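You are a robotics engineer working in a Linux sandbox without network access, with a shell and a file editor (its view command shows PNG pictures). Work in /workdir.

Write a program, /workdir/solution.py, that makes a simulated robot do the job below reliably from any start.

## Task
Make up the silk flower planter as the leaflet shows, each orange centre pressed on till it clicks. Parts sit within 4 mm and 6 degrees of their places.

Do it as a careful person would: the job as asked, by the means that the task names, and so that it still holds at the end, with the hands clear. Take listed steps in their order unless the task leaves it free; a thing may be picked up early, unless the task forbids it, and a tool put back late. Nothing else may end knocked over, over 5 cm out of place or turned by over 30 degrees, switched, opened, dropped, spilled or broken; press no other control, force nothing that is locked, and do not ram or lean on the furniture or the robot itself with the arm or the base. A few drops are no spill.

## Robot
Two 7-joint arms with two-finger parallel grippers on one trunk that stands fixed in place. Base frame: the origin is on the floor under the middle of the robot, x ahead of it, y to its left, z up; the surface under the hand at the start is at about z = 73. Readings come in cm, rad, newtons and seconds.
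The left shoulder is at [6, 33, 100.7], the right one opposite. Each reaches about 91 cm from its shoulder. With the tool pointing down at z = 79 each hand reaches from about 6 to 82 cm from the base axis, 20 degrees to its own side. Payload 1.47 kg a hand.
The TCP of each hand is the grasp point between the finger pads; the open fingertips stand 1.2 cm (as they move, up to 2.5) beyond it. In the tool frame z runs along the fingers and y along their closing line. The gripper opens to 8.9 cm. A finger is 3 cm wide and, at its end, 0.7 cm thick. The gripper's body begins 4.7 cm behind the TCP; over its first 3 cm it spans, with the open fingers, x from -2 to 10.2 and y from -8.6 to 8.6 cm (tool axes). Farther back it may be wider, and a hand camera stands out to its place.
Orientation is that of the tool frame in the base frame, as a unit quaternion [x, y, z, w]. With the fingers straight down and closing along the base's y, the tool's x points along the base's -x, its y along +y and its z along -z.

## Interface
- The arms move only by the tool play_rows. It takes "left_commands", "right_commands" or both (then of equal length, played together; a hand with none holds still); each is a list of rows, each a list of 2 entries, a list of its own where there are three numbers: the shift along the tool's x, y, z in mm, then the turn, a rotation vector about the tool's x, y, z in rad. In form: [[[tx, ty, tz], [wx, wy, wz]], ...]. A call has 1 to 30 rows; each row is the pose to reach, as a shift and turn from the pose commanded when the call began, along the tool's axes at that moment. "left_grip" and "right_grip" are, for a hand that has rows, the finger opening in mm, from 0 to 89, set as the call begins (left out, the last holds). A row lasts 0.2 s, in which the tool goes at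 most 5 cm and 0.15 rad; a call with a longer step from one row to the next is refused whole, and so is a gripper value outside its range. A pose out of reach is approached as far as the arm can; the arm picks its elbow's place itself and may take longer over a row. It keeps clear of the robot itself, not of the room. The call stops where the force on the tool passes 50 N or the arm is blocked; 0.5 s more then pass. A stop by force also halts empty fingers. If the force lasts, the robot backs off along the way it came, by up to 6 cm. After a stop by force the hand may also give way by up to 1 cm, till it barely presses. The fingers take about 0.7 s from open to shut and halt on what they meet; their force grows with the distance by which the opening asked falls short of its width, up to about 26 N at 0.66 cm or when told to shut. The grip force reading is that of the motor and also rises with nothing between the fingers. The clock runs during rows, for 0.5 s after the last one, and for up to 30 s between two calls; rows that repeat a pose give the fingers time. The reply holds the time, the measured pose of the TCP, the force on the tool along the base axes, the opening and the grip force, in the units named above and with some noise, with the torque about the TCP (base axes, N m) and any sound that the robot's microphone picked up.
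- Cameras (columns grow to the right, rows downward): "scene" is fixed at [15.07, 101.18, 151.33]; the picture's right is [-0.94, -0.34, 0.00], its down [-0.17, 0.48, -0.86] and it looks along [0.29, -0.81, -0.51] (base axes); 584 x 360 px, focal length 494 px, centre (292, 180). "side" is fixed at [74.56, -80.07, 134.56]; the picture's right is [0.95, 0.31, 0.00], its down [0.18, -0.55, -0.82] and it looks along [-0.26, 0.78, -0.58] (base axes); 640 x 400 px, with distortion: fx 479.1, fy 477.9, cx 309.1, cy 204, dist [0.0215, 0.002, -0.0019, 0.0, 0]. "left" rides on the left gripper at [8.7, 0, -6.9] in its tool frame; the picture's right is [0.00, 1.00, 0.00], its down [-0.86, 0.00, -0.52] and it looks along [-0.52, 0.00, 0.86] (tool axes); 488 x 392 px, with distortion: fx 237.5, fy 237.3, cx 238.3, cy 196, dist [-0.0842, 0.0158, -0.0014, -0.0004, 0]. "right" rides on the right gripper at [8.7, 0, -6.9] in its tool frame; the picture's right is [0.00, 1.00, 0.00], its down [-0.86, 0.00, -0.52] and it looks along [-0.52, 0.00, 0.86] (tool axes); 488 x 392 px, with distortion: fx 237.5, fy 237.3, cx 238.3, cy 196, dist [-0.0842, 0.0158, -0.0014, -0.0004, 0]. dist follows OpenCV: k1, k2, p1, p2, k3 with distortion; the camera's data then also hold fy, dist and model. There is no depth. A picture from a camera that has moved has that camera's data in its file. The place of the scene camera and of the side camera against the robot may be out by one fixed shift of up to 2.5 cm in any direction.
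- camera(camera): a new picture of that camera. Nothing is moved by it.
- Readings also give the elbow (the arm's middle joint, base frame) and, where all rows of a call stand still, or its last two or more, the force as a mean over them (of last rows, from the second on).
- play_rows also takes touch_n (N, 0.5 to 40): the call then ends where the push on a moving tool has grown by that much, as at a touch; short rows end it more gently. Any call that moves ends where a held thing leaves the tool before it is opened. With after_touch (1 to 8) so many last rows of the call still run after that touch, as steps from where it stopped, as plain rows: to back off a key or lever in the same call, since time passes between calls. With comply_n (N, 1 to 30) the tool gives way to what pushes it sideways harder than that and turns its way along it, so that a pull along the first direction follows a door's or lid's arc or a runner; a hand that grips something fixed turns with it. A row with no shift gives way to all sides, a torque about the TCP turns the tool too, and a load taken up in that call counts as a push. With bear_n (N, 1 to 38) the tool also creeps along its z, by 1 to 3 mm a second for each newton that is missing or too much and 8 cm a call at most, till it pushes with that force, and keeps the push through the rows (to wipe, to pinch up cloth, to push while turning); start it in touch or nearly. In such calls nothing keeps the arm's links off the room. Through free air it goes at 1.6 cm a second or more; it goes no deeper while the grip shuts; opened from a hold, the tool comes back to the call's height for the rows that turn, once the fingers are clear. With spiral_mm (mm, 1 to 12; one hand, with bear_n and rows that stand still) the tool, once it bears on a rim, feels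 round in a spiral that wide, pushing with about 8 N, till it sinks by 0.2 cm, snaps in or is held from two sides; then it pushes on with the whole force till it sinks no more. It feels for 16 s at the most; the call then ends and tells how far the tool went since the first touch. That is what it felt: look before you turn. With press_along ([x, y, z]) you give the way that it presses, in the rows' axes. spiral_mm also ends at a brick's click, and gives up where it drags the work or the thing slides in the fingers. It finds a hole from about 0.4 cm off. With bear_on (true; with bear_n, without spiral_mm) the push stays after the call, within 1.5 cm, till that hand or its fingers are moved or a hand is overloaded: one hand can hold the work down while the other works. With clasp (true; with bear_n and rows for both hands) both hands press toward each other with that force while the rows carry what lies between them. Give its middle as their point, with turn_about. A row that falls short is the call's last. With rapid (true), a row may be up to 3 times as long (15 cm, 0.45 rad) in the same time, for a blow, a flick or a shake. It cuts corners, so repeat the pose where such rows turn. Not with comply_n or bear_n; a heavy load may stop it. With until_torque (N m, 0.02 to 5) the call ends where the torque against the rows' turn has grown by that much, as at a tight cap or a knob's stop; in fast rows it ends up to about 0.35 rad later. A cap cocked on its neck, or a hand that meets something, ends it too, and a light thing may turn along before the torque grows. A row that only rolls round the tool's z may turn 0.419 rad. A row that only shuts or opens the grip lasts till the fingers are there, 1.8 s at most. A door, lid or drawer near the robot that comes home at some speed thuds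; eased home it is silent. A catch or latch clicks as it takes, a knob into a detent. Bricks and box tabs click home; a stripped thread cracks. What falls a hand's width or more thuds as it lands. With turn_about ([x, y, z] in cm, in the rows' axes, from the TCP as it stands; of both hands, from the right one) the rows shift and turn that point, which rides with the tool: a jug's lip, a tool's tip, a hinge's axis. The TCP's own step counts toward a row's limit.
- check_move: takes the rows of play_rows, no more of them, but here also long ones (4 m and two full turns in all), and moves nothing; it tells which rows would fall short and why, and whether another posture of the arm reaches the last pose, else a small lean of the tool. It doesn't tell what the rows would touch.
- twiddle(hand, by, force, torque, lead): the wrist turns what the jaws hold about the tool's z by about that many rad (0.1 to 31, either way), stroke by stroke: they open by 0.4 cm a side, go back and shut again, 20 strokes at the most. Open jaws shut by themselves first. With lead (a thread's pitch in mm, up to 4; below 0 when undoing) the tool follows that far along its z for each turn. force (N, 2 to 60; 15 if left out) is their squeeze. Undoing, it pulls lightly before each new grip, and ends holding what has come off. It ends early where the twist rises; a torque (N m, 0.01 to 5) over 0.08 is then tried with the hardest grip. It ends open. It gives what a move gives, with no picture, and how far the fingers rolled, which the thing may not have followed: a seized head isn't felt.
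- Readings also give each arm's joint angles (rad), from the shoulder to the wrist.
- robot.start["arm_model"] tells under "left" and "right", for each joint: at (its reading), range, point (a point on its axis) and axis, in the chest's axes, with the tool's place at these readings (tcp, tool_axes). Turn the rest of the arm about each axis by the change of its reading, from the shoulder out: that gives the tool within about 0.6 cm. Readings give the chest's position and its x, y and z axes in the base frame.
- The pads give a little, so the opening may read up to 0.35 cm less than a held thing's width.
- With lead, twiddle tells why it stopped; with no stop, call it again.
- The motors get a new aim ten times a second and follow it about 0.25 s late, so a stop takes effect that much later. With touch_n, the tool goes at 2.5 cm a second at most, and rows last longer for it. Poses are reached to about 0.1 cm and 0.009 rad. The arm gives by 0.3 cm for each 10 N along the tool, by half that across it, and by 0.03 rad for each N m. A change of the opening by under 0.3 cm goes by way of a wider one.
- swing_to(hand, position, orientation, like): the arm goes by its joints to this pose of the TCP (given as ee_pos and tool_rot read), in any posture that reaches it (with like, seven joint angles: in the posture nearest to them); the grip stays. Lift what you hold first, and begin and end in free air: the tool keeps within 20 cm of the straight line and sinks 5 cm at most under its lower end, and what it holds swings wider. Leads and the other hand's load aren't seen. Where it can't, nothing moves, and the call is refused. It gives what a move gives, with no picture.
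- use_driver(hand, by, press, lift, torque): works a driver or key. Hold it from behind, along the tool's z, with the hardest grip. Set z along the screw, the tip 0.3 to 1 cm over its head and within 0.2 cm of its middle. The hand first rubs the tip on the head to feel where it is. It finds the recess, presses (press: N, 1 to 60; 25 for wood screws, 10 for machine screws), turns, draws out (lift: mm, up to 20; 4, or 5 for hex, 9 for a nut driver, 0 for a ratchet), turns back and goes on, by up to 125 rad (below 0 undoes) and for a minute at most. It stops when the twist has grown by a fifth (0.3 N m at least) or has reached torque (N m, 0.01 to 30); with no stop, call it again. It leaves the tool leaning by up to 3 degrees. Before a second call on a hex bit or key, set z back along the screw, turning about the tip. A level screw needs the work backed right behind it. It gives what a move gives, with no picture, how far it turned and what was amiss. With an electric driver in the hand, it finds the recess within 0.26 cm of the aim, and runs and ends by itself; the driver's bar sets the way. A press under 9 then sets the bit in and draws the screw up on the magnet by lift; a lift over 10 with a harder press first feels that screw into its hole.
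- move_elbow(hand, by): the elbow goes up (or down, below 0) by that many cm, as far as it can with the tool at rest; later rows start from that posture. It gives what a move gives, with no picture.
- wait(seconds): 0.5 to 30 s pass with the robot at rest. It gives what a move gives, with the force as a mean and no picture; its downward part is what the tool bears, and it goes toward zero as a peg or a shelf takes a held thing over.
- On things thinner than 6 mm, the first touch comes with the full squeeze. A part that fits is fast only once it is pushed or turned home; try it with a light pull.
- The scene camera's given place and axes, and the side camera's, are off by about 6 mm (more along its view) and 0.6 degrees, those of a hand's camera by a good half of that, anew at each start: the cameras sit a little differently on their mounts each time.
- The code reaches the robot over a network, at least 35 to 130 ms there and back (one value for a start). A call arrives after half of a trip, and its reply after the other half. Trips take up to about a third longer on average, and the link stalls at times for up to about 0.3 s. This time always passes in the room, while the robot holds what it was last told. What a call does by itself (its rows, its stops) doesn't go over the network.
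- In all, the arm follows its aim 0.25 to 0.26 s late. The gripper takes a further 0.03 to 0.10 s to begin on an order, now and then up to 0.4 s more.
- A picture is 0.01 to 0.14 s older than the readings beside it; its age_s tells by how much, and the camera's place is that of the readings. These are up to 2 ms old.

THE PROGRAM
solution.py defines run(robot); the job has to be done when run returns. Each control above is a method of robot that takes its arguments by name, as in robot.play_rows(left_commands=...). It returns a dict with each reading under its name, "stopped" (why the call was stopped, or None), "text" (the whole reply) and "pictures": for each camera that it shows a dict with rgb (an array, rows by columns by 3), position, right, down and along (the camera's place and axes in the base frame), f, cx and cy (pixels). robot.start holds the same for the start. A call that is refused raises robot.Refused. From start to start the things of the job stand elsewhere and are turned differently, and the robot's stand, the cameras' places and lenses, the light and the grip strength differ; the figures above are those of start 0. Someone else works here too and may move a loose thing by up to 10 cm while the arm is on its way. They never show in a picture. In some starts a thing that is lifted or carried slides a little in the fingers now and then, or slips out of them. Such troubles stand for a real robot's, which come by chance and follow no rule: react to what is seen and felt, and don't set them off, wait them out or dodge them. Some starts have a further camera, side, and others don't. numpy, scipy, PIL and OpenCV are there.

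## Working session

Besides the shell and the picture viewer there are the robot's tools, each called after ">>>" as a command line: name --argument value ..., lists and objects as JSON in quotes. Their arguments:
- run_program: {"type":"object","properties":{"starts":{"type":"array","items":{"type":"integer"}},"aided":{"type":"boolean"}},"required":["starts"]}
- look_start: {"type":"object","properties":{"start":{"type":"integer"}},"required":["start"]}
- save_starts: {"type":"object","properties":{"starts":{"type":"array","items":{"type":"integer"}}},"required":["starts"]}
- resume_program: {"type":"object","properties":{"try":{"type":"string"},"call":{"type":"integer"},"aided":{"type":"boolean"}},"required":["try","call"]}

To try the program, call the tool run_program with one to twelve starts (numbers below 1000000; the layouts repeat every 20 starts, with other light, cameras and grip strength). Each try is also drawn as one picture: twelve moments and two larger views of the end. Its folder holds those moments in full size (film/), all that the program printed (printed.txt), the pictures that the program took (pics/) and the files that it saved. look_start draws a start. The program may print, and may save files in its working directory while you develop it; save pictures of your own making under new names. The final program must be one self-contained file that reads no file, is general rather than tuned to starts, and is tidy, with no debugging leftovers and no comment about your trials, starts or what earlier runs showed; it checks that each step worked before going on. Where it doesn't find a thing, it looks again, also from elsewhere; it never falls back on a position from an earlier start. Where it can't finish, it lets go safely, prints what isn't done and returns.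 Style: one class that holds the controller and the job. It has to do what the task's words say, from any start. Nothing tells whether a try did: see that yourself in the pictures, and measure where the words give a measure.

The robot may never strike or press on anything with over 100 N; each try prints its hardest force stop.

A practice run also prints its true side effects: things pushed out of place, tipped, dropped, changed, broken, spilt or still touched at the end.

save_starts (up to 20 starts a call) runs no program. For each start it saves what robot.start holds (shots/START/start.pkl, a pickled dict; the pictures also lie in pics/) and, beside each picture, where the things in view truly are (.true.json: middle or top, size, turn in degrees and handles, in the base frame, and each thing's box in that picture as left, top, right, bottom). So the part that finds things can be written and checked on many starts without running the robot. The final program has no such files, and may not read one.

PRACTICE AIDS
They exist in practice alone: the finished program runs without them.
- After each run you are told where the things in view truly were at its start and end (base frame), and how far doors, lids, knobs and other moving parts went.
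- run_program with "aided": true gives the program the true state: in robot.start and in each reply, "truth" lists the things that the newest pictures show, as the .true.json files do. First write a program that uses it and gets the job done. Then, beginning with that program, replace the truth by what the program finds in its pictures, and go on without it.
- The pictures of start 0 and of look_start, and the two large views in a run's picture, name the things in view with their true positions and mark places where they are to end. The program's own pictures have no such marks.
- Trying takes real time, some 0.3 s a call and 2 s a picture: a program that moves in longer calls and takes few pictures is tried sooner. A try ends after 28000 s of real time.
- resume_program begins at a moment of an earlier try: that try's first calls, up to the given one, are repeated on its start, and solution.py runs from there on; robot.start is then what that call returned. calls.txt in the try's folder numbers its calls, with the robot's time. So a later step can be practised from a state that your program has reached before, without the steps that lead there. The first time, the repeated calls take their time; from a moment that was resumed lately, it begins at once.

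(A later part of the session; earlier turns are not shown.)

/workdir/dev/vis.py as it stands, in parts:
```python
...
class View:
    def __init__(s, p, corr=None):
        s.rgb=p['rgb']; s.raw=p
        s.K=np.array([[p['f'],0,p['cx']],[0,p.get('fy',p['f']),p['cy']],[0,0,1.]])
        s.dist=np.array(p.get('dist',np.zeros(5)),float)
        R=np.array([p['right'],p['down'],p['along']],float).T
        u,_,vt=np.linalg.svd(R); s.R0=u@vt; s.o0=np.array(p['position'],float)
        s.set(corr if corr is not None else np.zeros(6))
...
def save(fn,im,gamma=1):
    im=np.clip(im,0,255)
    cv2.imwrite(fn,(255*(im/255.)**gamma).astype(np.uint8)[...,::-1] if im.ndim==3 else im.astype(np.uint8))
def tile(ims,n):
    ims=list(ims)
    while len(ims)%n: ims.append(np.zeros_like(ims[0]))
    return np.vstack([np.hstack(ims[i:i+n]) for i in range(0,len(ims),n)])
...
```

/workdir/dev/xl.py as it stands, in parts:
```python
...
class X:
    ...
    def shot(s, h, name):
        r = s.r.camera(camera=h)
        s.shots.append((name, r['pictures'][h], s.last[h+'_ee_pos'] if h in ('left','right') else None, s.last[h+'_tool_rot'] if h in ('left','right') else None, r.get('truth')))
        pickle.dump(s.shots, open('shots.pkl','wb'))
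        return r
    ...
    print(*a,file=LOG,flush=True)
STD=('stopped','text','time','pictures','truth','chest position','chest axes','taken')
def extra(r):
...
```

View /workdir/tmp/a.png

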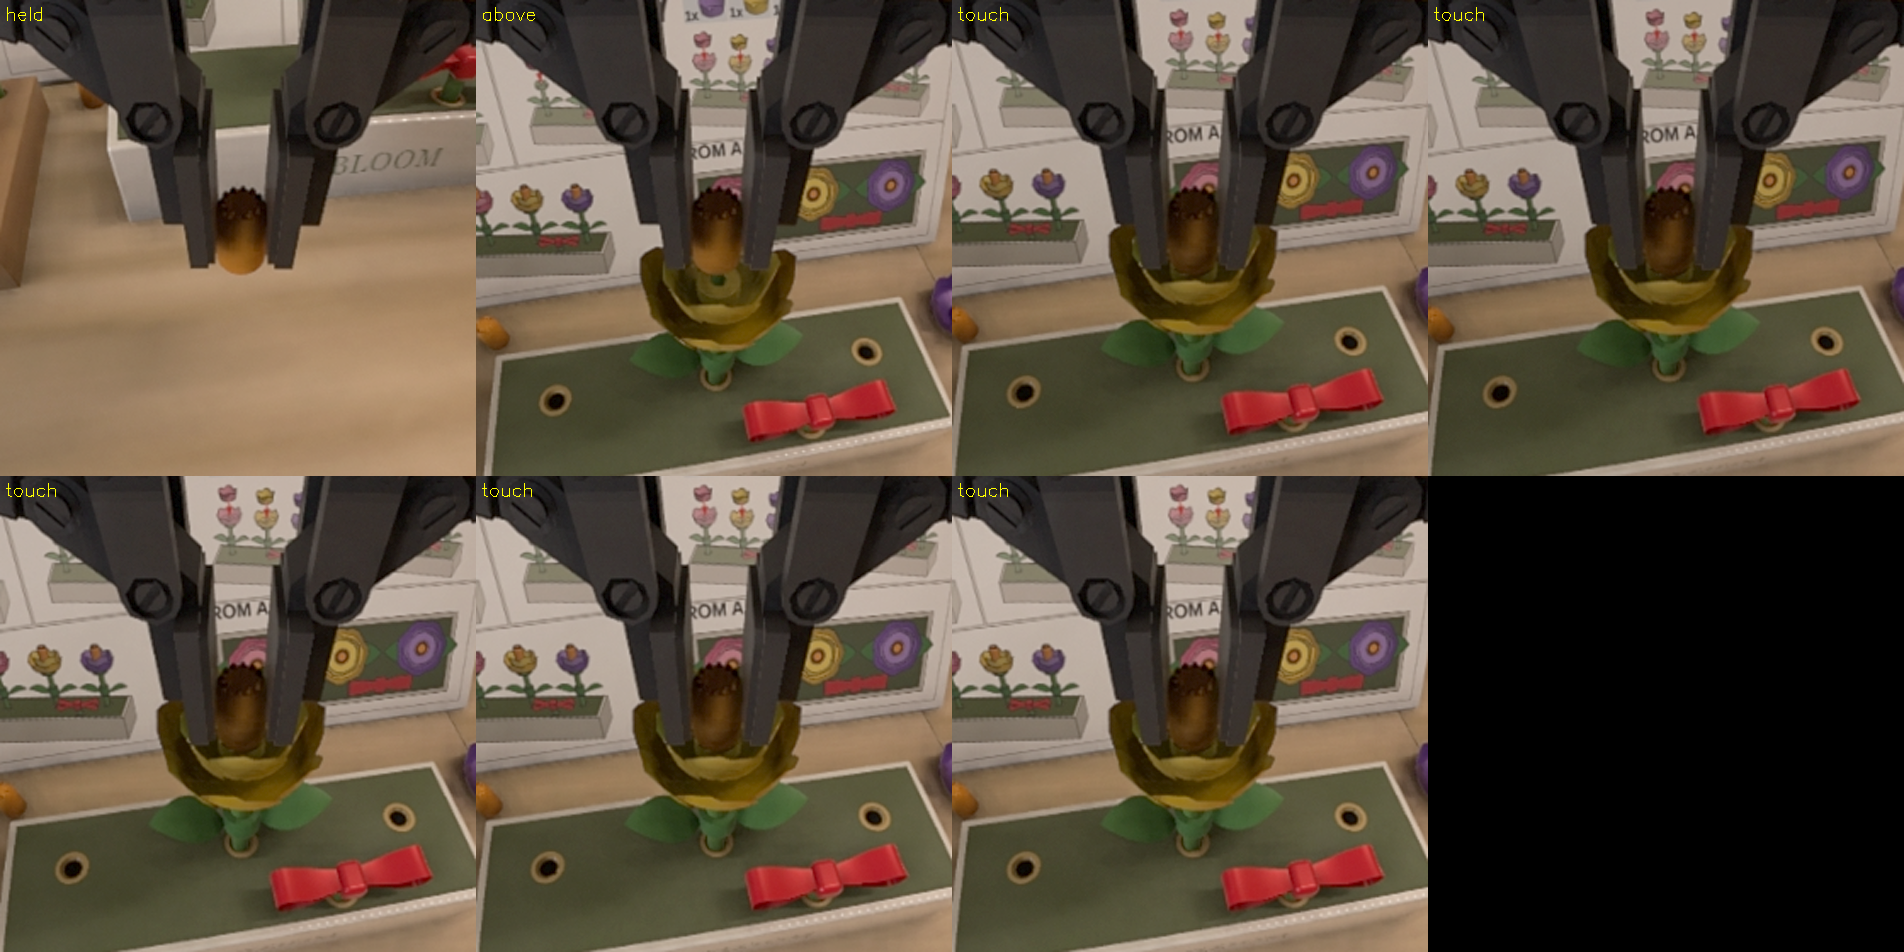

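```bash
cd /workdir; python - <<'EOF'
import sys; sys.path.insert(0,'dev')
from vis import *
import glob
for k,rng in enumerate((range(0,9),range(9,20))):
    ims=[]
    for s in rng:
        st=pickle.load(open(f'shots/{s}/start.pkl','rb'))
        im=st['pictures']['scene']['rgb'].copy()
        cv2.putText(im,str(s)+(' side' if 'side' in st['pictures'] else ''),(5,20),0,0.6,(255,255,0),2); ims.append(im)
    save(f'tmp/all{k}.png',tile(ims,3))
for s in range(20):
    st=pickle.load(open(f'shots/{s}/start.pkl','rb'))
    print(s,list(st['pictures']),st['left_ee_pos'],st['right_ee_pos'],st['left_tool_rot'],st['right_tool_rot'],st['chest position'],np.round(st['pictures']['scene']['position'],1), st['pictures']['scene']['rgb'].shape)
print(st.keys())
print(st['arm_model'])
EOF
```

```text
0 ['scene', 'right', 'left', 'side'] [44.36, 13.24, 102.68] [46.27, -24.13, 99.15] [0.0, 1.0, 0.0, 0.0] [0.001, 1.0, 0.0, 0.0] [0.0, 0.01, 100.7] [ 15.1 101.2 151.3] (360, 584, 3)
1 ['scene', 'right', 'left', 'side'] [44.78, 11.68, 98.8] [36.26, -14.83, 108.07] [0.0, 1.0, 0.0, 0.0] [0.0, 1.0, 0.0, 0.0] [-0.01, -0.01, 100.7] [  25.5 -109.4  160.7] (360, 584, 3)
2 ['scene', 'right', 'left', 'side'] [42.17, 19.03, 106.94] [51.93, -20.58, 99.11] [0.0, 1.0, 0.0, 0.0] [0.001, 1.0, 0.0, 0.0] [0.02, 0.0, 100.69] [ 49.   68.2 142.5] (360, 584, 3)
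3 ['scene', 'right', 'left', 'side'] [54.55, 32.27, 102.95] [44.98, -10.97, 103.25] [0.0, 1.0, 0.0, 0.001] [0.0, 1.0, 0.0, 0.0] [-0.01, 0.02, 100.69] [ 21.   78.5 133.9] (360, 584, 3)
4 ['scene', 'right', 'left', 'side'] [44.88, 24.86, 101.25] [44.17, -13.89, 105.21] [0.0, 1.0, 0.0, 0.0] [0.0, 1.0, 0.0, 0.0] [0.01, 0.0, 100.71] [ 75.9 -57.6 152.5] (360, 584, 3)
5 ['scene', 'right', 'left', 'side'] [39.83, 23.59, 104.14] [42.03, -19.37, 104.77] [0.0, 1.0, 0.0, 0.0] [0.0, 1.0, 0.0, 0.0] [-0.01, 0.01, 100.7] [ 20.2 -74.5 138. ] (360, 584, 3)
6 ['scene', 'right', 'left', 'side'] [45.59, 33.67, 99.02] [38.43, -7.52, 106.38] [0.0, 1.0, 0.0, 0.0] [0.0, 1.0, 0.0, 0.0] [-0.01, -0.0, 100.71] [  7.3 -60.7 133.9] (360, 584, 3)
7 ['scene', 'right', 'left', 'side'] [49.43, 26.7, 98.74] [38.12, -8.95, 107.3] [0.0, 1.0, 0.0, 0.0] [0.0, 1.0, 0.0, 0.0] [0.0, 0.01, 100.68] [ 11.8 -56.1 137.3] (360, 584, 3)
8 ['scene', 'right', 'left', 'side'] [45.66, 7.58, 100.9] [37.82, -26.6, 108.79] [0.0, 1.0, 0.0, 0.0] [0.0, 1.0, 0.0, 0.0] [0.0, 0.02, 100.72] [ 27.4 -83.4 134.4] (360, 584, 3)
9 ['scene', 'right', 'left', 'side'] [43.12, 16.81, 107.63] [42.91, -17.38, 107.93] [0.001, 1.0, 0.0, 0.001] [0.0, 1.0, 0.0, 0.0] [0.01, -0.0, 100.71] [ 72.4 -77.7 178.8] (360, 584, 3)
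10 ['scene', 'right', 'left', 'side'] [44.41, 13.04, 99.77] [43.15, -24.41, 106.37] [0.0, 1.0, 0.0, 0.0] [0.0, 1.0, 0.0, 0.0] [-0.0, 0.0, 100.7] [ 22.2 -79.2 142. ] (360, 584, 3)
11 ['scene', 'right', 'left', 'side'] [40.61, 42.49, 109.39] [39.01, -3.33, 105.87] [0.0, 1.0, 0.0, 0.0] [0.0, 1.0, 0.0, 0.0] [-0.02, -0.0, 100.69] [ 19.5 -65.8 134. ] (360, 584, 3)
12 ['scene', 'right', 'left', 'side'] [45.14, 28.51, 102.51] [44.17, -13.9, 103.19] [-0.001, 1.0, 0.0, 0.002] [0.0, 1.0, 0.0, 0.0] [0.01, -0.01, 100.7] [ 62.2  79.3 139.5] (360, 584, 3)
13 ['scene', 'right', 'left', 'side'] [44.46, 46.14, 101.91] [46.02, -4.96, 99.43] [0.0, 1.0, 0.0, 0.0] [0.0, 1.0, 0.0, 0.0] [0.01, -0.0, 100.71] [  7.6  67.1 143.1] (360, 584, 3)
14 ['scene', 'right', 'left', 'side'] [36.09, 15.19, 109.28] [42.38, -18.58, 107.08] [0.0, 1.0, 0.0, 0.0] [0.001, 1.0, 0.0, 0.0] [-0.01, -0.0, 100.7] [  4.7  73.2 134.1] (360, 584, 3)
15 ['scene', 'right', 'left', 'side'] [42.82, 17.5, 102.53] [43.62, -15.55, 105.28] [0.0, 1.0, 0.0, 0.0] [0.001, 1.0, 0.0, 0.001] [0.0, -0.01, 100.69] [ 55.8 -87.  184.2] (360, 584, 3)
16 ['scene', 'right', 'left', 'side'] [36.48, 14.28, 108.48] [37.27, -12.03, 107.31] [0.0, 1.0, 0.0, 0.0] [0.0, 1.0, 0.0, 0.0] [0.0, 0.01, 100.7] [ 14.3  89.2 167.9] (360, 584, 3)
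17 ['scene', 'right', 'left', 'side'] [42.24, 18.95, 107.65] [40.89, -21.66, 104.9] [0.0, 1.0, 0.0, 0.0] [0.0, 1.0, 0.0, 0.0] [0.0, -0.01, 100.71] [ 26.   74.7 140.1] (360, 584, 3)
18 ['scene', 'right', 'left', 'side'] [44.69, 12.04, 101.43] [48.1, -26.87, 101.97] [0.0, 1.0, 0.0, 0.0] [0.0, 1.0, 0.0, 0.0] [0.0, -0.01, 100.7] [ 70.4  38.4 164.3] (360, 584, 3)
19 ['scene', 'right', 'left', 'side'] [42.12, 32.84, 100.69] [45.9, -6.12, 98.76] [0.0, 1.0, 0.0, 0.0] [0.0, 1.0, 0.0, 0.0] [-0.01, 0.0, 100.68] [ 74.6 -64.8 148.6] (360, 584, 3)
dict_keys(['stopped', 'text', 'time', 'left_ee_pos', 'left_tool_rot', 'left_ft_force', 'left_moment', 'left_grip_width', 'left_gripper_force', 'left_joint angles', 'left_elbow', 'right_ee_pos', 'right_tool_rot', 'right_ft_force', 'right_moment', 'right_grip_width', 'right_gripper_force', 'right_joint angles', 'right_elbow', 'chest position', 'chest axes', 'pictures', 'arm_model'])
{'left': {'at': [1.56643, -1.16239, -0.98681, 2.22285, -0.88785, 1.73276, -2.31134], 'range': [[-3.05433, 3.05433], [-2.02458, 2.05949], [-3.05433, 3.05433], [-0.05236, 3.15905], [-3.05433, 3.05433], [-1.65806, 3.10669], [-3.05433, 3.05433]], 'point': [[6.0, 33.0, 0.0], [6.0, 33.0, 0.0], [5.88, 59.89, 11.64], [10.27, 58.76, 14.3], [36.99, 38.46, 24.64], [36.99, 38.46, 24.64], [42.12, 32.85, 14.94]], 'axis': [[0.0, 0.0, -1.0], [1.0, 0.0043, 0.0], [0.0039, -0.9177, -0.3972], [0.55, 0.3337, -0.7656], [-0.6662, 0.7281, -0.1612], [0.7378, 0.6751, 0.0], [0.0, 0.0, 1.0]], 'slides': [False, False, False, False, False, False, False], 'tcp': [42.12, 32.85, -0.04], 'tool_axes': [[-1.0, -0.0005, 0.0], [-0.0005, 1.0, 0.0], [0.0, 0.0, -1.0]]}, 'right': {'at': [0.49463, 0.02443, 0.09948, 1.95267, -0.00262, 1.16448, -2.54626], 'range': [[-3.05433, 3.05433], [-2.02458, 2.05949], [-3.05433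, 3.05433], [-0.05236, 3.15905], [-3.05433, 3.05433], [-1.65806, 3.10669], [-3.05433, 3.05433]], 'point': [[6.0, -33.0, 0.0], [6.0, -33.0, 0.0], [6.63, -32.66, 29.29], [10.98, -29.72, 29.16], [39.58, -10.39, 22.75], [39.58, -10.39, 22.75], [45.88, -6.13, 13.05]], 'axis': [[0.0, 0.0, 1.0], [-0.4747, 0.8801, 0.0], [0.0215, 0.0116, 0.9997], [-0.5597, 0.8287, 0.0024], [0.7607, 0.5149, -0.3952], [-0.5606, 0.8281, -0.0001], [0.0001, 0.0, -1.0]], 'slides': [False, False, False, False, False, False, False], 'tcp': [45.88, -6.13, -1.93], 'tool_axes': [[-1.0, 0.0003, -0.0001], [0.0003, 1.0, 0.0], [0.0001, 0.0, -1.0]]}}
```

View /workdir/tmp/all0.png

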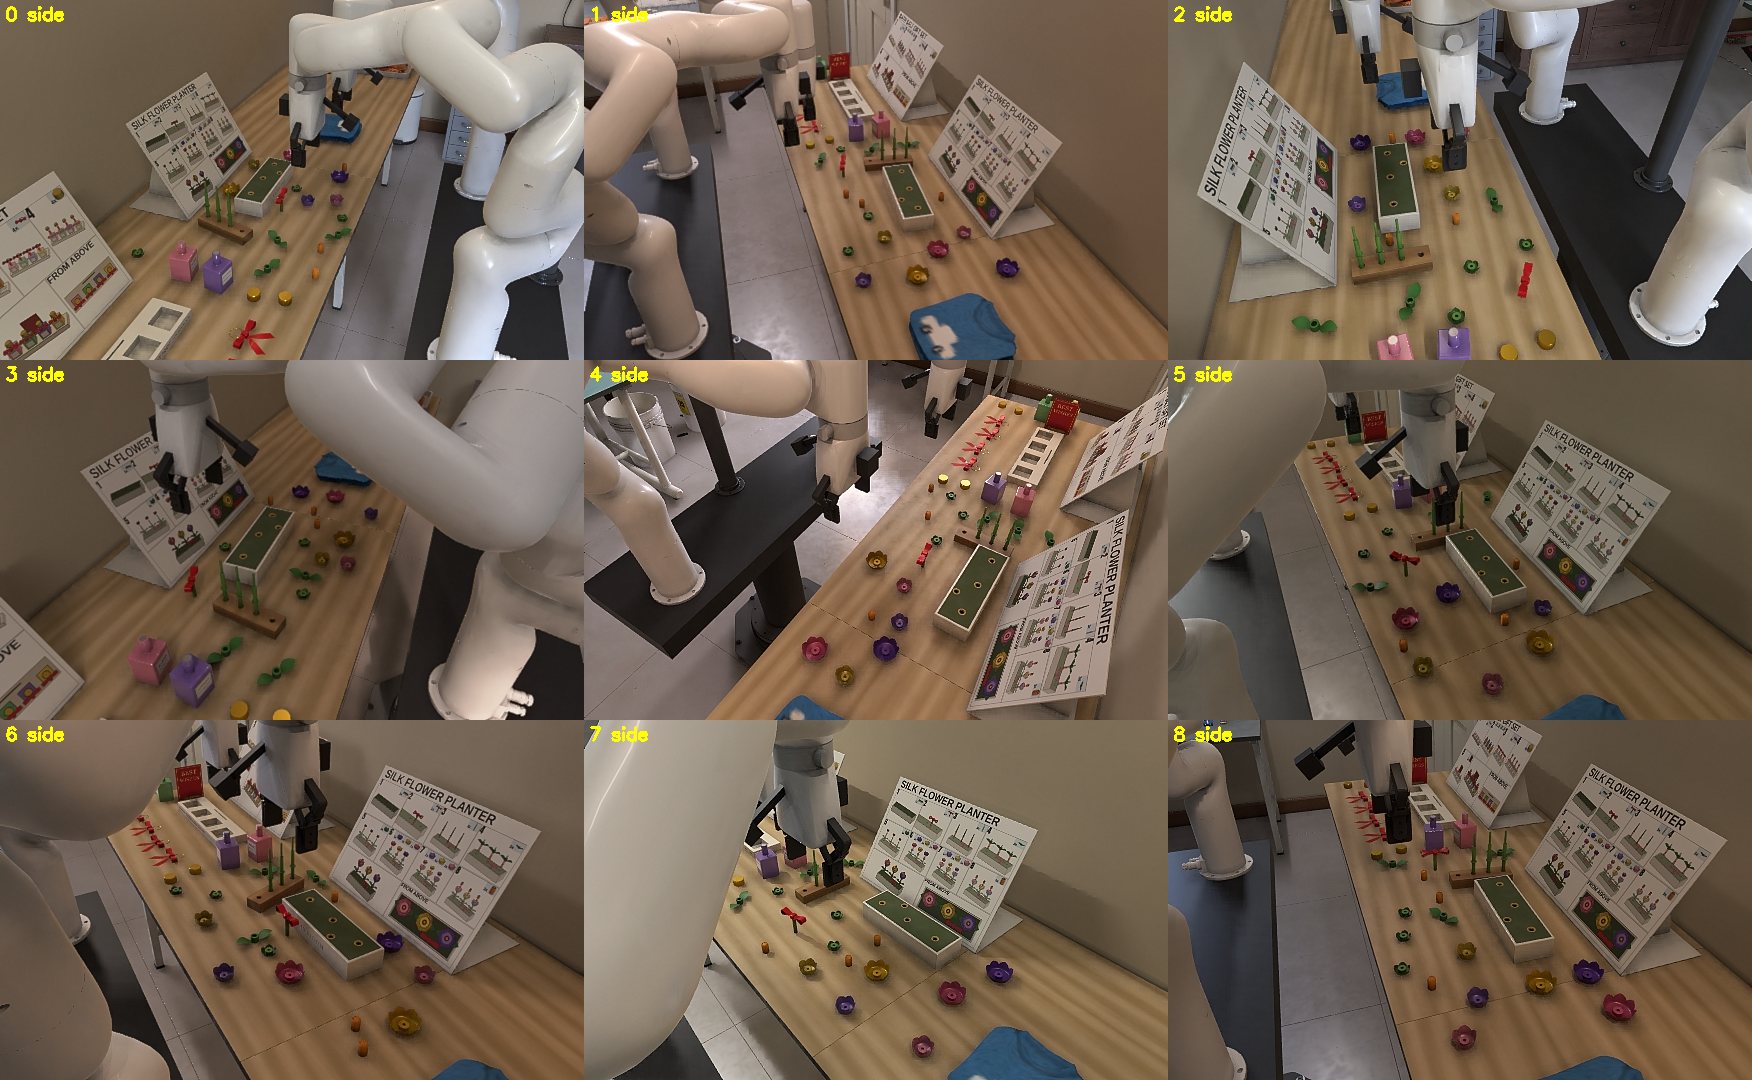

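View /workdir/tmp/all1.png

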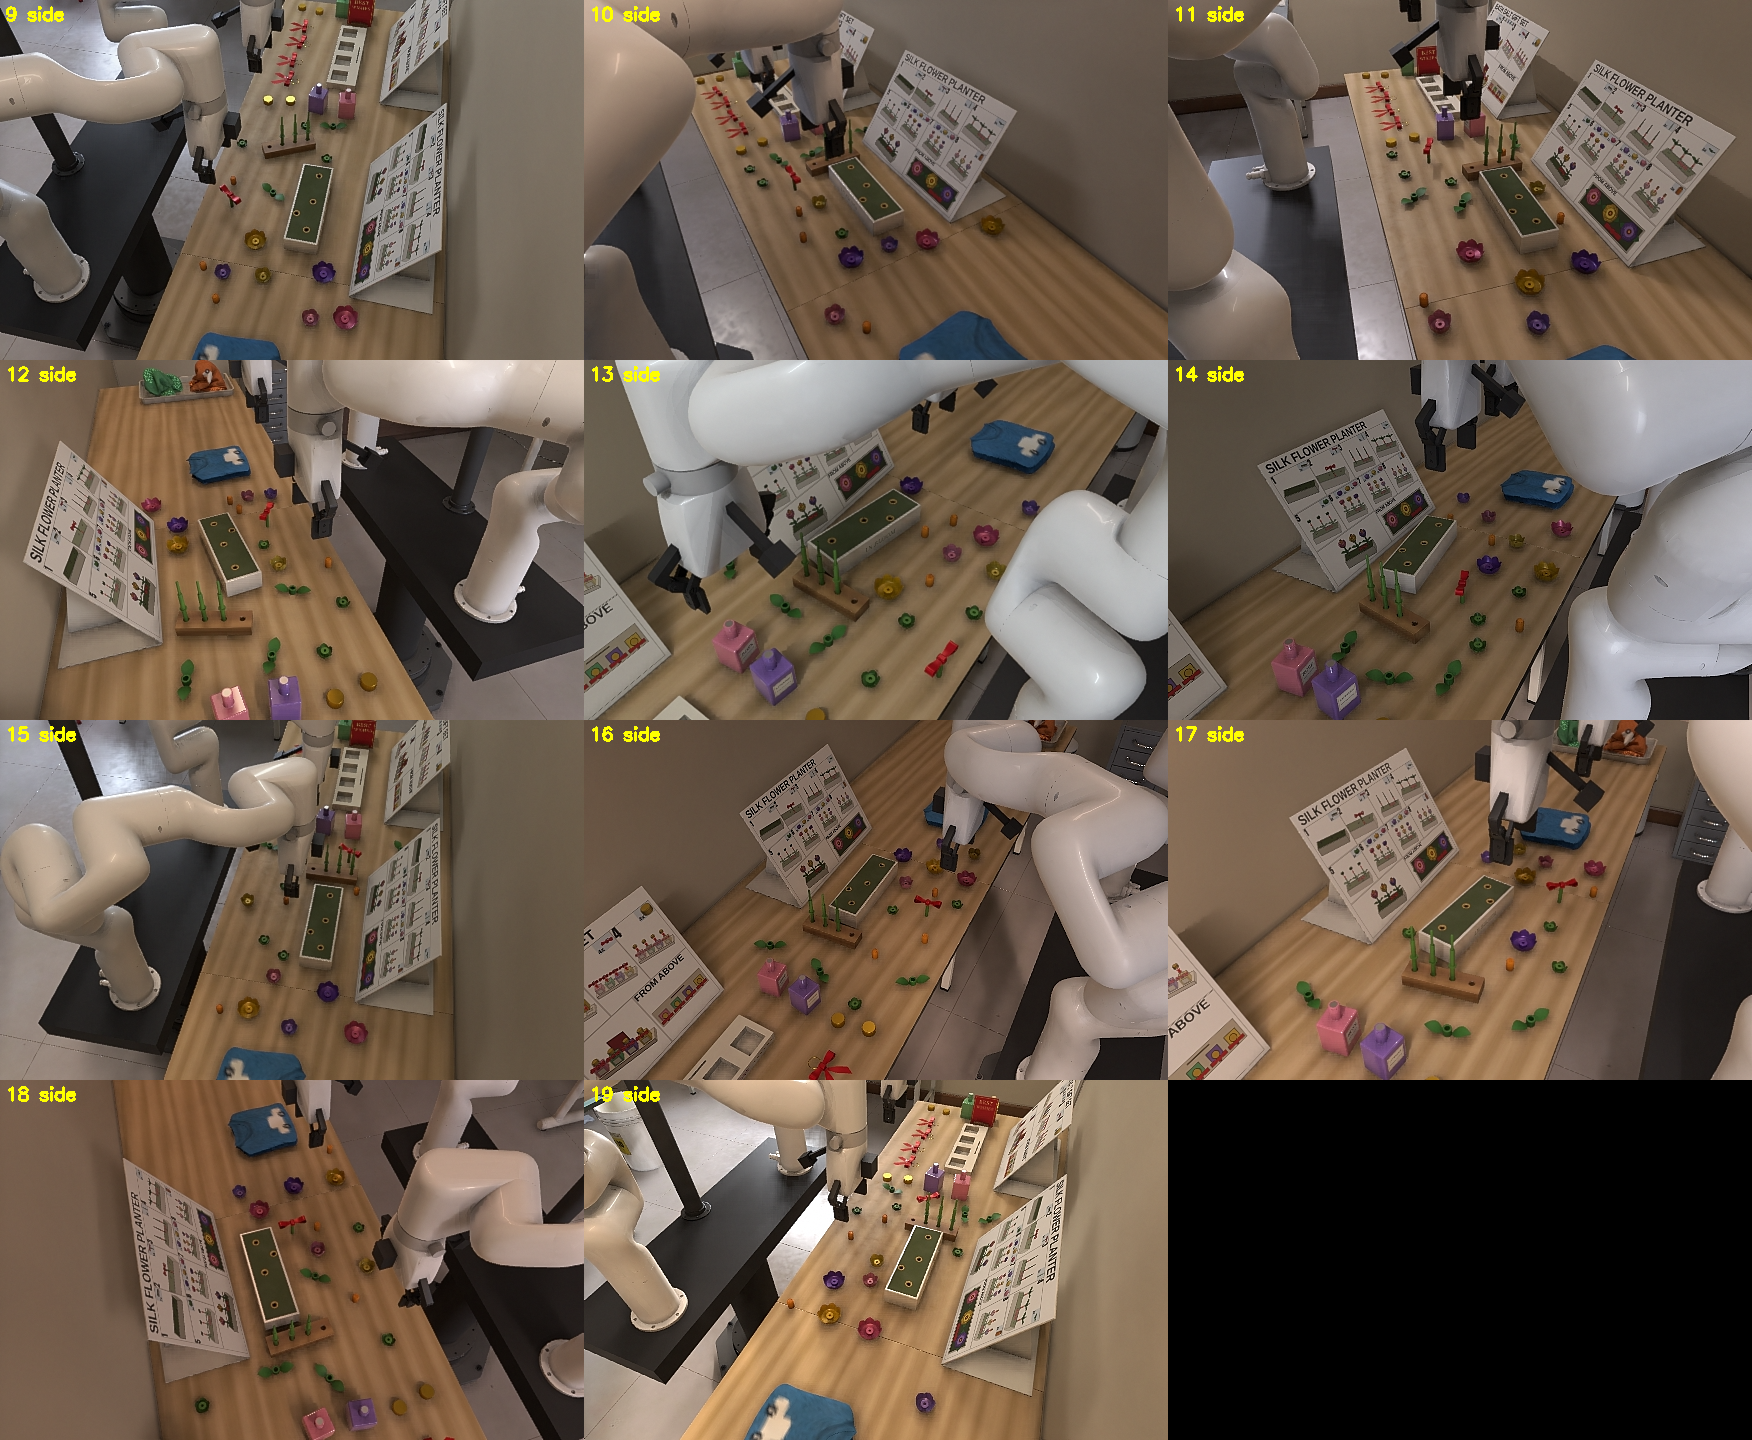

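```bash
cd /workdir; cat > dev/rec.py <<'EOF'
"""development only: records calls and pictures"""
import pickle, time, numpy as np
class Rec:
    def __init__(s, robot):
        s.r=robot; s.start=robot.start; s.Refused=robot.Refused
        s.f=open('log.txt','w'); s.p=open('rec.pkl','wb'); s.n=0; s.t0=time.time(); s.npic=0; s.job=None
    def log(s,*a):
        print(*a,file=s.f,flush=True)
    def __getattr__(s,name):
        fn=getattr(s.r,name)
        def call(**kw):
            r=fn(**kw); s.n+=1
            if name=='camera':
                s.log(f'  #{s.n} pic{s.npic} {kw["camera"]}'); s.npic+=1
            elif name=='check_move':
                if 'every row' not in r['text']: s.log(f'  #{s.n} check',r['text'][:300])
            else:
                hs=[h for h in('left','right') if h+'_commands' in kw or kw.get('hand')==h]
                for h in hs:
                    o={k:v for k,v in kw.items() if 'commands' not in k}
                    s.log(f'  #{s.n} t{r["time"]:.0f} {name if name!="play_rows" else ""}{h[0]} n{len(kw.get(h+"_commands",[]))}',r[h+'_ee_pos'],'F',r[h+'_ft_force'],'w',r[h+'_grip_width'],o or '',(r['stopped'] or '').replace("the commanded pose now lies on the row's line, as far along as the tool got",'').replace('the force on the tool changed by as much as was asked','touch')[:160],r.get('heard',''))
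            pickle.dump((s.n,name,kw,{k:v for k,v in r.items() if k!='text' or name=='check_move'}),s.p); s.p.flush()
            return r
        return call
def load(run):
    out=[]
    with open(run+'/rec.pkl','rb') as f:
        while True:
            try: out.append(pickle.load(f))
            except EOFError: return out
EOF
cat > solution.py <<'EOF'
import sys; sys.path.insert(0,'/workdir/dev')
import numpy as np, pickle
from scipy.spatial.transform import Rotation as Rot
from rec import Rec
def orient(yaw,pitch):
    y,p=np.radians(yaw),np.radians(pitch)
    f=np.array([np.cos(y),np.sin(y),0]); l=np.array([-np.sin(y),np.cos(y),0]); u=np.array([0,0,1.])
    return np.stack([-f*np.cos(p)-u*np.sin(p),l,f*np.sin(p)-u*np.cos(p)],-1)
CAM=np.array([8.7,0,-6.9]); SH={'left':np.array([6,33,100.7]),'right':np.array([6,-33,100.7])}
def stretch(h,q):
    R=orient(q[3],q[4]); d=SH[h]-(q[:3]-24.7*R[:,2]); a=d@R[:,2]
    return np.hypot(a,np.sqrt(d@d-a*a)-7.6)
def run(robot):
    r=Rec(robot); st=robot.start
    pickle.dump(st,open('start.pkl','wb'))
    Q={h:np.r_[st[h+'_ee_pos'],0,0] for h in SH}
    def go(h,q):
        q=np.array(q,float); a=Q[h]
        n=int(np.ceil(max(np.linalg.norm(q[:3]-a[:3])/4,np.hypot(*(q[3:]-a[3:]))/8,1)))
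        t=np.r_[np.arange(1,n)/n,1-0.3/n,1,1]
        P=a+(q-a)*t[:,None]
        for i in range(0,len(P),20):
            R0=orient(*Q[h][3:])
            rows=[[list(10*R0.T@(p[:3]-Q[h][:3])),list(Rot.from_matrix(R0.T@orient(*p[3:])).as_rotvec())] for p in P[i:i+20]]
            o=r.play_rows(**{h+'_commands':rows}); Q[h]=P[i:i+20][-1]
            if o['stopped']: raise RuntimeError(o['stopped'])
        e=np.array(o[h+'_ee_pos'])-q[:3]; ea=np.degrees(Rot.from_matrix(Rot.from_quat(o[h+'_tool_rot']).as_matrix()@orient(*q[3:]).T).as_rotvec())
        r.log('go',h,q.round(1),'str %.1f'%stretch(h,q),'err',e.round(2),ea.round(2),o[h+'_joint angles'],o[h+'_elbow'])
        if np.linalg.norm(e)>1 or np.linalg.norm(ea)>3: raise RuntimeError('short')
    def shot(h,q):
        q=np.array(q,float)
        while stretch(h,q)>63:
            d=SH[h][:2]-q[:2]; q[:2]+=d/np.linalg.norm(d)*0.5
        go(h,q); r.camera(camera=h)
    def cam(c,yaw,pitch): return np.r_[np.array(c)-orient(yaw,pitch)@CAM,yaw,pitch]
    def view(t,d,yaw,pitch,off):
        R=orient(yaw,pitch); a=np.radians(31.1-off)
        return np.r_[np.array(t)-d*R@[-np.sin(a),0,np.cos(a)]-R@CAM,yaw,pitch]
    pl=[t for t in st['truth'] if 'planter' in t['name']][0]; xp,yp=pl['centre'][:2]
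    park={'left':[26,52,104,55,0],'right':[26,-52,104,-55,0]}
    go('right',park['right'])
    for h,s in (('left',1),('right',-1)):
        shot(h,[28,s*36,100,s*20,-8]); shot(h,[28,s*10,100,0,-8])
        shot(h,[48,s*8,104,0,0]); shot(h,[48,s*34,104,s*20,0])
        shot(h,cam([xp+3,s*24,112],s*90,-10))
        shot(h,cam([xp+14,s*36,114],s*180,-28))
        shot(h,cam([xp+12,yp+s*20,114],s*170,-28))
        shot(h,cam([xp+8,yp+s*3,114],s*160,-28))
        shot(h,cam([xp+6,s*42,112],s*270,5))
        T=[xp,yp,77.7]
        shot(h,view(T,27,s*270,0,5))
        shot(h,view(T,26,s*170,-22,0))
        shot(h,view(T,27,s*90,-10,10))
        shot(h,view(T,30,s*20,20,0))
        shot(h,view(T,21,0,0,10))
        go(h,[40,s*20,100,s*10,0])
        shot(h,cam([25,s*20,110],s*160,-40))
        go(h,park[h])
EOF
```

```text
(no output)
```

>>> run_program --starts '[0,15]' --aided true

```text
start 0: the program ran to its end; ended at 108 s after 67 calls; force stops 0; side effects: none; picture: runs/011_start0/film.png
truly, at the start (base frame, cm): flower planter middle [64.3, -11.0, 75.4], turned -90.0 degrees; flower stem middle [65.1, 10.8, 80.0], turned -103.0 degrees; leaf pair middle [38.5, 2.3, 73.7], turned 48.0 degrees; flower calyx middle [82.6, 26.7, 73.5], turned -160.0 degrees; large pink petal cup middle [64.3, -32.9, 74.0], turned -119.0 degrees; small pink petal cup middle [43.1, -12.6, 74.0], turned 20.0 degrees; flower stem middle [68.8, 9.9, 80.0], turned -103.0 degrees; leaf pair middle [52.5, 9.8, 73.7], turned 144.0 degrees; flower calyx middle [39.4, -5.3, 73.5], turned -103.0 degrees; large yellow petal cup middle [73.7, -6.9, 74.0], turned -178.0 degrees; small yellow petal cup middle [73.5, -23.2, 74.0], turned -142.0 degrees; flower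 stem middle [72.5, 9.0, 80.0], turned -103.0 degrees; leaf pair middle [50.8, 20.7, 73.7], turned 64.0 degrees; flower calyx middle [56.1, -15.0, 73.5], turned -87.0 degrees; large purple petal cup middle [45.6, -25.3, 74.0], turned 163.0 degrees; small purple petal cup middle [50.7, -9.4, 74.0], turned 170.0 degrees
truly, at the end (base frame, cm): flower planter middle [64.3, -11.0, 75.4], turned -90.0 degrees; flower stem middle [65.1, 10.8, 80.0], turned -103.0 degrees; leaf pair middle [38.5, 2.3, 73.7], turned 48.0 degrees; flower calyx middle [82.6, 26.7, 73.5], turned -160.0 degrees; large pink petal cup middle [64.3, -32.9, 74.0], turned -119.0 degrees; small pink petal cup middle [43.1, -12.6, 74.0], turned 20.0 degrees; flower stem middle [68.8, 9.9, 80.0], turned -103.0 degrees; leaf pair middle [52.5, 9.8, 73.7], turned 144.0 degrees; flower calyx middle [39.4, -5.3, 73.5], turned -103.0 degrees; large yellow petal cup middle [73.7, -6.9, 74.0], turned -178.0 degrees; small yellow petal cup middle [73.5, -23.2, 74.0], turned -142.0 degrees; flower stem middle [72.5, 9.0, 80.0], turned -103.0 degrees; leaf pair middle [50.8, 20.7, 73.7], turned 64.0 degrees; flower calyx middle [56.1, -15.0, 73.5], turned -87.0 degrees; large purple petal cup middle [45.6, -25.3, 74.0], turned 163.0 degrees; small purple petal cup middle [50.7, -9.4, 74.0], turned 170.0 degrees

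start 15: the program ran to its end; ended at 106 s after 67 calls; force stops 0; side effects: none; picture: runs/011_start15/film.png
truly, at the start (base frame, cm): flower planter middle [49.3, -6.0, 75.4], turned -90.0 degrees; flower stem middle [47.4, 14.0, 80.0], turned -90.0 degrees; leaf pair middle [38.3, 25.2, 73.7], turned -103.0 degrees; flower calyx middle [40.6, -16.5, 73.5], turned -55.0 degrees; large pink petal cup middle [61.6, -34.8, 74.0], turned 157.0 degrees; small pink petal cup middle [39.4, -23.3, 74.0], turned -109.0 degrees; flower stem middle [51.2, 14.0, 80.0], turned -90.0 degrees; leaf pair middle [69.2, 28.4, 73.7], turned 120.0 degrees; flower calyx middle [36.3, 7.2, 73.5], turned 84.0 degrees; large yellow petal cup middle [35.3, -33.2, 74.0], turned 159.0 degrees; small yellow petal cup middle [26.9, -0.4, 74.0], turned -51.0 degrees; flower stem middle [55.0, 14.0, 80.0], turned -90.0 degrees; leaf pair middle [28.4, 22.7, 73.7], turned -13.0 degrees; flower calyx middle [34.5, -12.6, 73.5], turned -94.0 degrees; large purple petal cup middle [53.7, -25.4, 74.0], turned -66.0 degrees; small purple petal cup middle [45.9, -36.3, 74.0], turned 50.0 degrees
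truly, at the end (base frame, cm): flower planter middle [49.3, -6.0, 75.4], turned -90.0 degrees; flower stem middle [47.4, 14.0, 80.0], turned -90.0 degrees; leaf pair middle [38.3, 25.2, 73.7], turned -103.0 degrees; flower calyx middle [40.6, -16.5, 73.5], turned -55.0 degrees; large pink petal cup middle [61.6, -34.8, 74.0], turned 157.0 degrees; small pink petal cup middle [39.4, -23.3, 74.0], turned -109.0 degrees; flower stem middle [51.2, 14.0, 80.0], turned -90.0 degrees; leaf pair middle [69.2, 28.4, 73.7], turned 120.0 degrees; flower calyx middle [36.3, 7.2, 73.5], turned 84.0 degrees; large yellow petal cup middle [35.3, -33.2, 74.0], turned 159.0 degrees; small yellow petal cup middle [26.9, -0.4, 74.0], turned -51.0 degrees; flower stem middle [55.0, 14.0, 80.0], turned -90.0 degrees; leaf pair middle [28.4, 22.7, 73.7], turned -13.0 degrees; flower calyx middle [34.5, -12.6, 73.5], turned -94.0 degrees; large purple petal cup middle [53.7, -25.4, 74.0], turned -66.0 degrees; small purple petal cup middle [45.9, -36.3, 74.0], turned 50.0 degrees
```

```bash
cd /workdir; grep '^go' runs/011_start0/log.txt | cut -c1-200; python - <<'EOF'
import sys; sys.path.insert(0,'dev')
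from vis import *; from rec import load
R=load('runs/011_start0')
ims=[]
for n,name,kw,r in R:
    if name=='camera':
        im=cv2.resize(r['pictures'][kw['camera']]['rgb'],None,fx=0.7,fy=0.7,interpolation=cv2.INTER_AREA); cv2.putText(im,str(len(ims)),(5,20),0,0.6,(255,255,0),1); ims.append(im)
save('tmp/a.png',tile(ims,5),0.8)
EOF
```

```text
go right [ 26. -52. 104. -55.   0.] str 34.4 err [0.04 0.07 0.08] [0.05 0.1  0.23] [0.682, -1.279, -0.735, 2.346, -0.738, 1.885, -2.03] [-12.59, -52.56, 113.05]
go left [ 28.  36. 100.  20.  -8.] str 30.7 err [-0.02  0.21  0.1 ] [-0.02  0.14 -0.15] [0.473, -0.899, -0.457, 2.553, -0.279, 1.56, -2.576] [-10.44, 44.24, 122.25]
go left [ 28.  10. 100.   0.  -8.] str 36.3 err [-0.15  0.1  -0.19] [ 0.11  0.14 -0.01] [0.869, -0.461, -0.108, 2.374, 0.051, 1.33, -2.382] [0.76, 39.71, 129.05]
go left [ 48.   8. 104.   0.   0.] str 49.9 err [ 0.29 -0.2   0.16] [-0.23  0.   -0.11] [0.768, 0.044, -0.237, 1.777, 0.014, 1.321, -2.616] [11.61, 29.71, 129.72]
go left [ 48.  34. 104.  20.   0.] str 44.4 err [-0.04  0.1   0.11] [-0.09 -0.13 -0.08] [0.494, -0.229, -0.468, 2.042, -0.106, 1.306, -2.728] [5.26, 35.92, 130.25]
go left [ 67.3  31.4 103.7  90.  -10. ] str 60.3 err [-0.02  0.   -0.11] [0.1  0.33 0.05] [0.319, 0.574, -0.576, 1.136, 0.469, 1.548, -1.773] [25.54, 29.48, 123.07]
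go left [ 73.9  36.  103.8 180.  -28. ] str 54.0 err [ 0.09 -0.05 -0.12] [-0.22 -0.13 -0.06] [0.67, 0.506, -0.916, 1.548, 0.602, 0.831, -0.394] [21.71, 25.39, 124.73]
go left [ 71.9   9.8 103.8 170.  -28. ] str 56.0 err [-0.08  0.06 -0.15] [0.11 0.   0.1 ] [1.0, 0.565, -0.859, 1.454, 0.469, 0.831, -0.08] [19.29, 19.52, 123.53]
go left [ 68.1  -6.5 103.8 160.  -28. ] str 59.6 err [-0.07  0.04 -0.23] [ 0.02  0.01 -0.07] [1.08, 0.698, -0.766, 1.213, 0.463, 0.915, 0.014] [19.66, 15.68, 120.92]
go left [ 68.8  32.7 105.9 270.    5. ] str 62.8 err [ 0.05 -0.01  0.1 ] [-0.02  0.17  0.07] [0.4, 0.796, -0.979, 0.852, 0.728, 1.761, 1.302] [28.85, 27.85, 119.07]
go left [ 61.   -5.5  95.  270.    0. ] str 62.5 err [-0.12 -0.22  0.08] [-0.32  0.16  0.16] [1.028, 0.972, -0.962, 0.895, 0.75, 1.555, 1.908] [23.18, 13.05, 114.77]
go left [ 63.  -10.8  93.7 170.  -22. ] str 58.2 err [-0.1  -0.01 -0.04] [-0.03  0.01 -0.06] [1.25, 0.827, -0.841, 1.306, 0.506, 0.897, 0.274] [17.33, 11.78, 117.85]
go left [ 62.7  -7.7  95.9  90.  -10. ] str 62.7 err [-0.03 -0.02 -0.06] [-0.06 -0.17 -0.07] [0.787, 0.834, -0.429, 0.927, 0.475, 1.36, -1.154] [25.24, 16.61, 117.1]
go left [ 52.3 -15.4  93.   20.   20. ] str 58.3 err [-0.07  0.    0.13] [0.2  0.04 0.03] [1.215, 0.686, -0.45, 1.302, -0.056, 1.087, -1.895] [15.82, 12.88, 120.39]
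go left [61.  -7.7 90.4  0.   0. ] str 62.5 err [ 0.12 -0.01  0.09] [-0.11 -0.11 -0.11] [0.745, 0.88, -0.218, 0.934, 0.173, 1.34, -2.578] [25.76, 16.66, 115.4]
go left [ 40.  20. 100.  10.   0.] str 37.5 err [ 0.04 -0.04 -0.09] [ 0.08  0.35 -0.13] [0.805, -0.403, -0.382, 2.313, -0.155, 1.215, -2.463] [2.84, 39.13, 129.48]
go left [ 22.9  20.8  99.1 160.  -40. ] str 13.2 err [-0.13 -0.    0.02] [ 0.26  0.18 -0.14] [0.607, -2.016, 0.354, 3.159, 0.183, 1.325, 0.23] [-18.49, 47.64, 92.65]
go left [ 26.  52. 104.  55.   0.] str 34.4 err [-0.09  0.05 -0.12] [0.   0.   0.18] [1.199, -1.698, -0.613, 2.279, -0.92, 2.344, -1.635] [-2.02, 61.95, 101.16]
go right [ 28. -36. 100. -20.  -8.] str 30.7 err [ 0.26  0.1  -0.17] [-0.05 -0.18 -0.1 ] [1.023, -1.208, -0.728, 2.519, -0.562, 1.766, -2.152] [-4.63, -56.93, 114.85]
go right [ 28. -10. 100.   0.  -8.] str 36.3 err [ 0.08 -0.1  -0.1 ] [-0.13 -0.2  -0.22] [1.59, -0.62, -0.689, 2.36, -0.269, 1.37, -2.059] [9.62, -46.84, 126.87]
go right [ 48.  -8. 104.   0.   0.] str 49.9 err [ 0.14 -0.09  0.02] [0.   0.11 0.  ] [1.705, 0.096, -1.222, 1.789, 0.094, 1.323, -2.681] [10.19, -27.93, 129.89]
go right [ 48. -34. 104. -20.   0.] str 44.4 err [ 0.12  0.39 -0.05] [ 0.09 -0.13 -0.04] [1.326, -0.532, -1.08, 2.019, -0.473, 1.41, -2.402] [7.47, -46.33, 127.16]
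go right [ 67.3 -31.4 103.7 -90.  -10. ] str 60.3 err [ 0.08  0.07 -0.24] [ 0.14  0.1  -0.24] [2.531, -0.693, -2.175, 1.147, -0.382, 1.518, -1.335] [25.87, -41.62, 121.43]
go right [  73.9  -36.   103.8 -180.   -28. ] str 54.0 err [ 0.07 -0.01 -0.02] [ 0.   -0.13 -0.  ] [2.536, -0.422, -2.463, 1.567, -0.356, 0.764, 0.162] [20.78, -39.17, 125.74]
go right [  71.9  -31.8  103.8 -170.   -28. ] str 52.4 err [-0.07 -0.09 -0.15] [-0.18 -0.14 -0.23] [2.496, -0.356, -2.393, 1.674, -0.251, 0.723, -0.014] [19.43, -38.63, 126.79]
go right [  68.1  -15.5  103.8 -160.   -28. ] str 51.0 err [0.05 0.11 0.05] [ 0.03 -0.1  -0.05] [2.667, -0.323, -2.3, 1.73, -0.318, 0.714, 0.122] [19.24, -35.5, 127.36]
go right [  68.8  -32.7  105.9 -270.     5. ] str 62.8 err [ 0.03 -0.11  0.07] [ 0.11 -0.24 -0.09] [2.747, -0.702, -2.419, 0.913, -0.356, 1.637, 1.738] [27.29, -38.18, 120.67]
go right [  64.3  -14.2   95.  -270.     0. ] str 56.9 err [ 0.02  0.09 -0.16] [-0.08  0.08 -0.  ] [2.852, -0.679, -2.258, 1.379, -0.524, 1.326, 2.18] [27.13, -35.02, 121.47]
go right [  63.   -11.2   93.7 -170.   -22. ] str 46.7 err [-0.11  0.05 -0.04] [-0.04  0.01 -0.19] [2.485, -0.607, -1.915, 1.876, -0.946, 0.838, 0.812] [23.36, -40.16, 123.83]
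go right [ 64.3 -13.2  95.9 -90.  -10. ] str 56.1 err [-0.06  0.   -0.04] [-0.1   0.02 -0.24] [2.567, -0.988, -1.724, 1.408, -0.848, 1.412, -0.803] [29.55, -42.47, 116.28]
go right [ 52.3  -6.6  93.  -20.   20. ] str 43.1 err [0.01 0.07 0.03] [-0.   -0.11  0.01] [2.489, -0.838, -1.538, 1.995, -1.236, 1.344, -1.445] [26.34, -42.24, 120.47]
go right [ 65.4 -11.   90.4   0.    0. ] str 57.6 err [-0.12  0.09 -0.04] [ 0.11  0.   -0.11] [2.752, -1.129, -1.735, 1.297, -1.101, 1.543, -2.276] [32.8, -38.31, 112.36]
go right [ 40. -20. 100. -10.   0.] str 37.5 err [ 0.04  0.09 -0.03] [0.25 0.21 0.13] [1.848, -1.051, -1.014, 2.241, -0.826, 1.62, -1.847] [16.85, -55.02, 117.44]
go right [  22.9  -20.8   99.1 -160.   -40. ] str 13.2 err [0.04 0.02 0.02] [ 0.03 -0.14 -0.14] [0.984, -1.936, 0.117, 3.161, -0.288, 1.339, 0.611] [-10.42, -57.08, 95.24]
go right [ 26. -52. 104. -55.   0.] str 34.4 err [-0.17  0.2   0.01] [ 0.15 -0.21 -0.13] [1.234, -1.719, -0.59, 2.276, -0.916, 2.372, -1.602] [-0.72, -61.94, 100.83]
```

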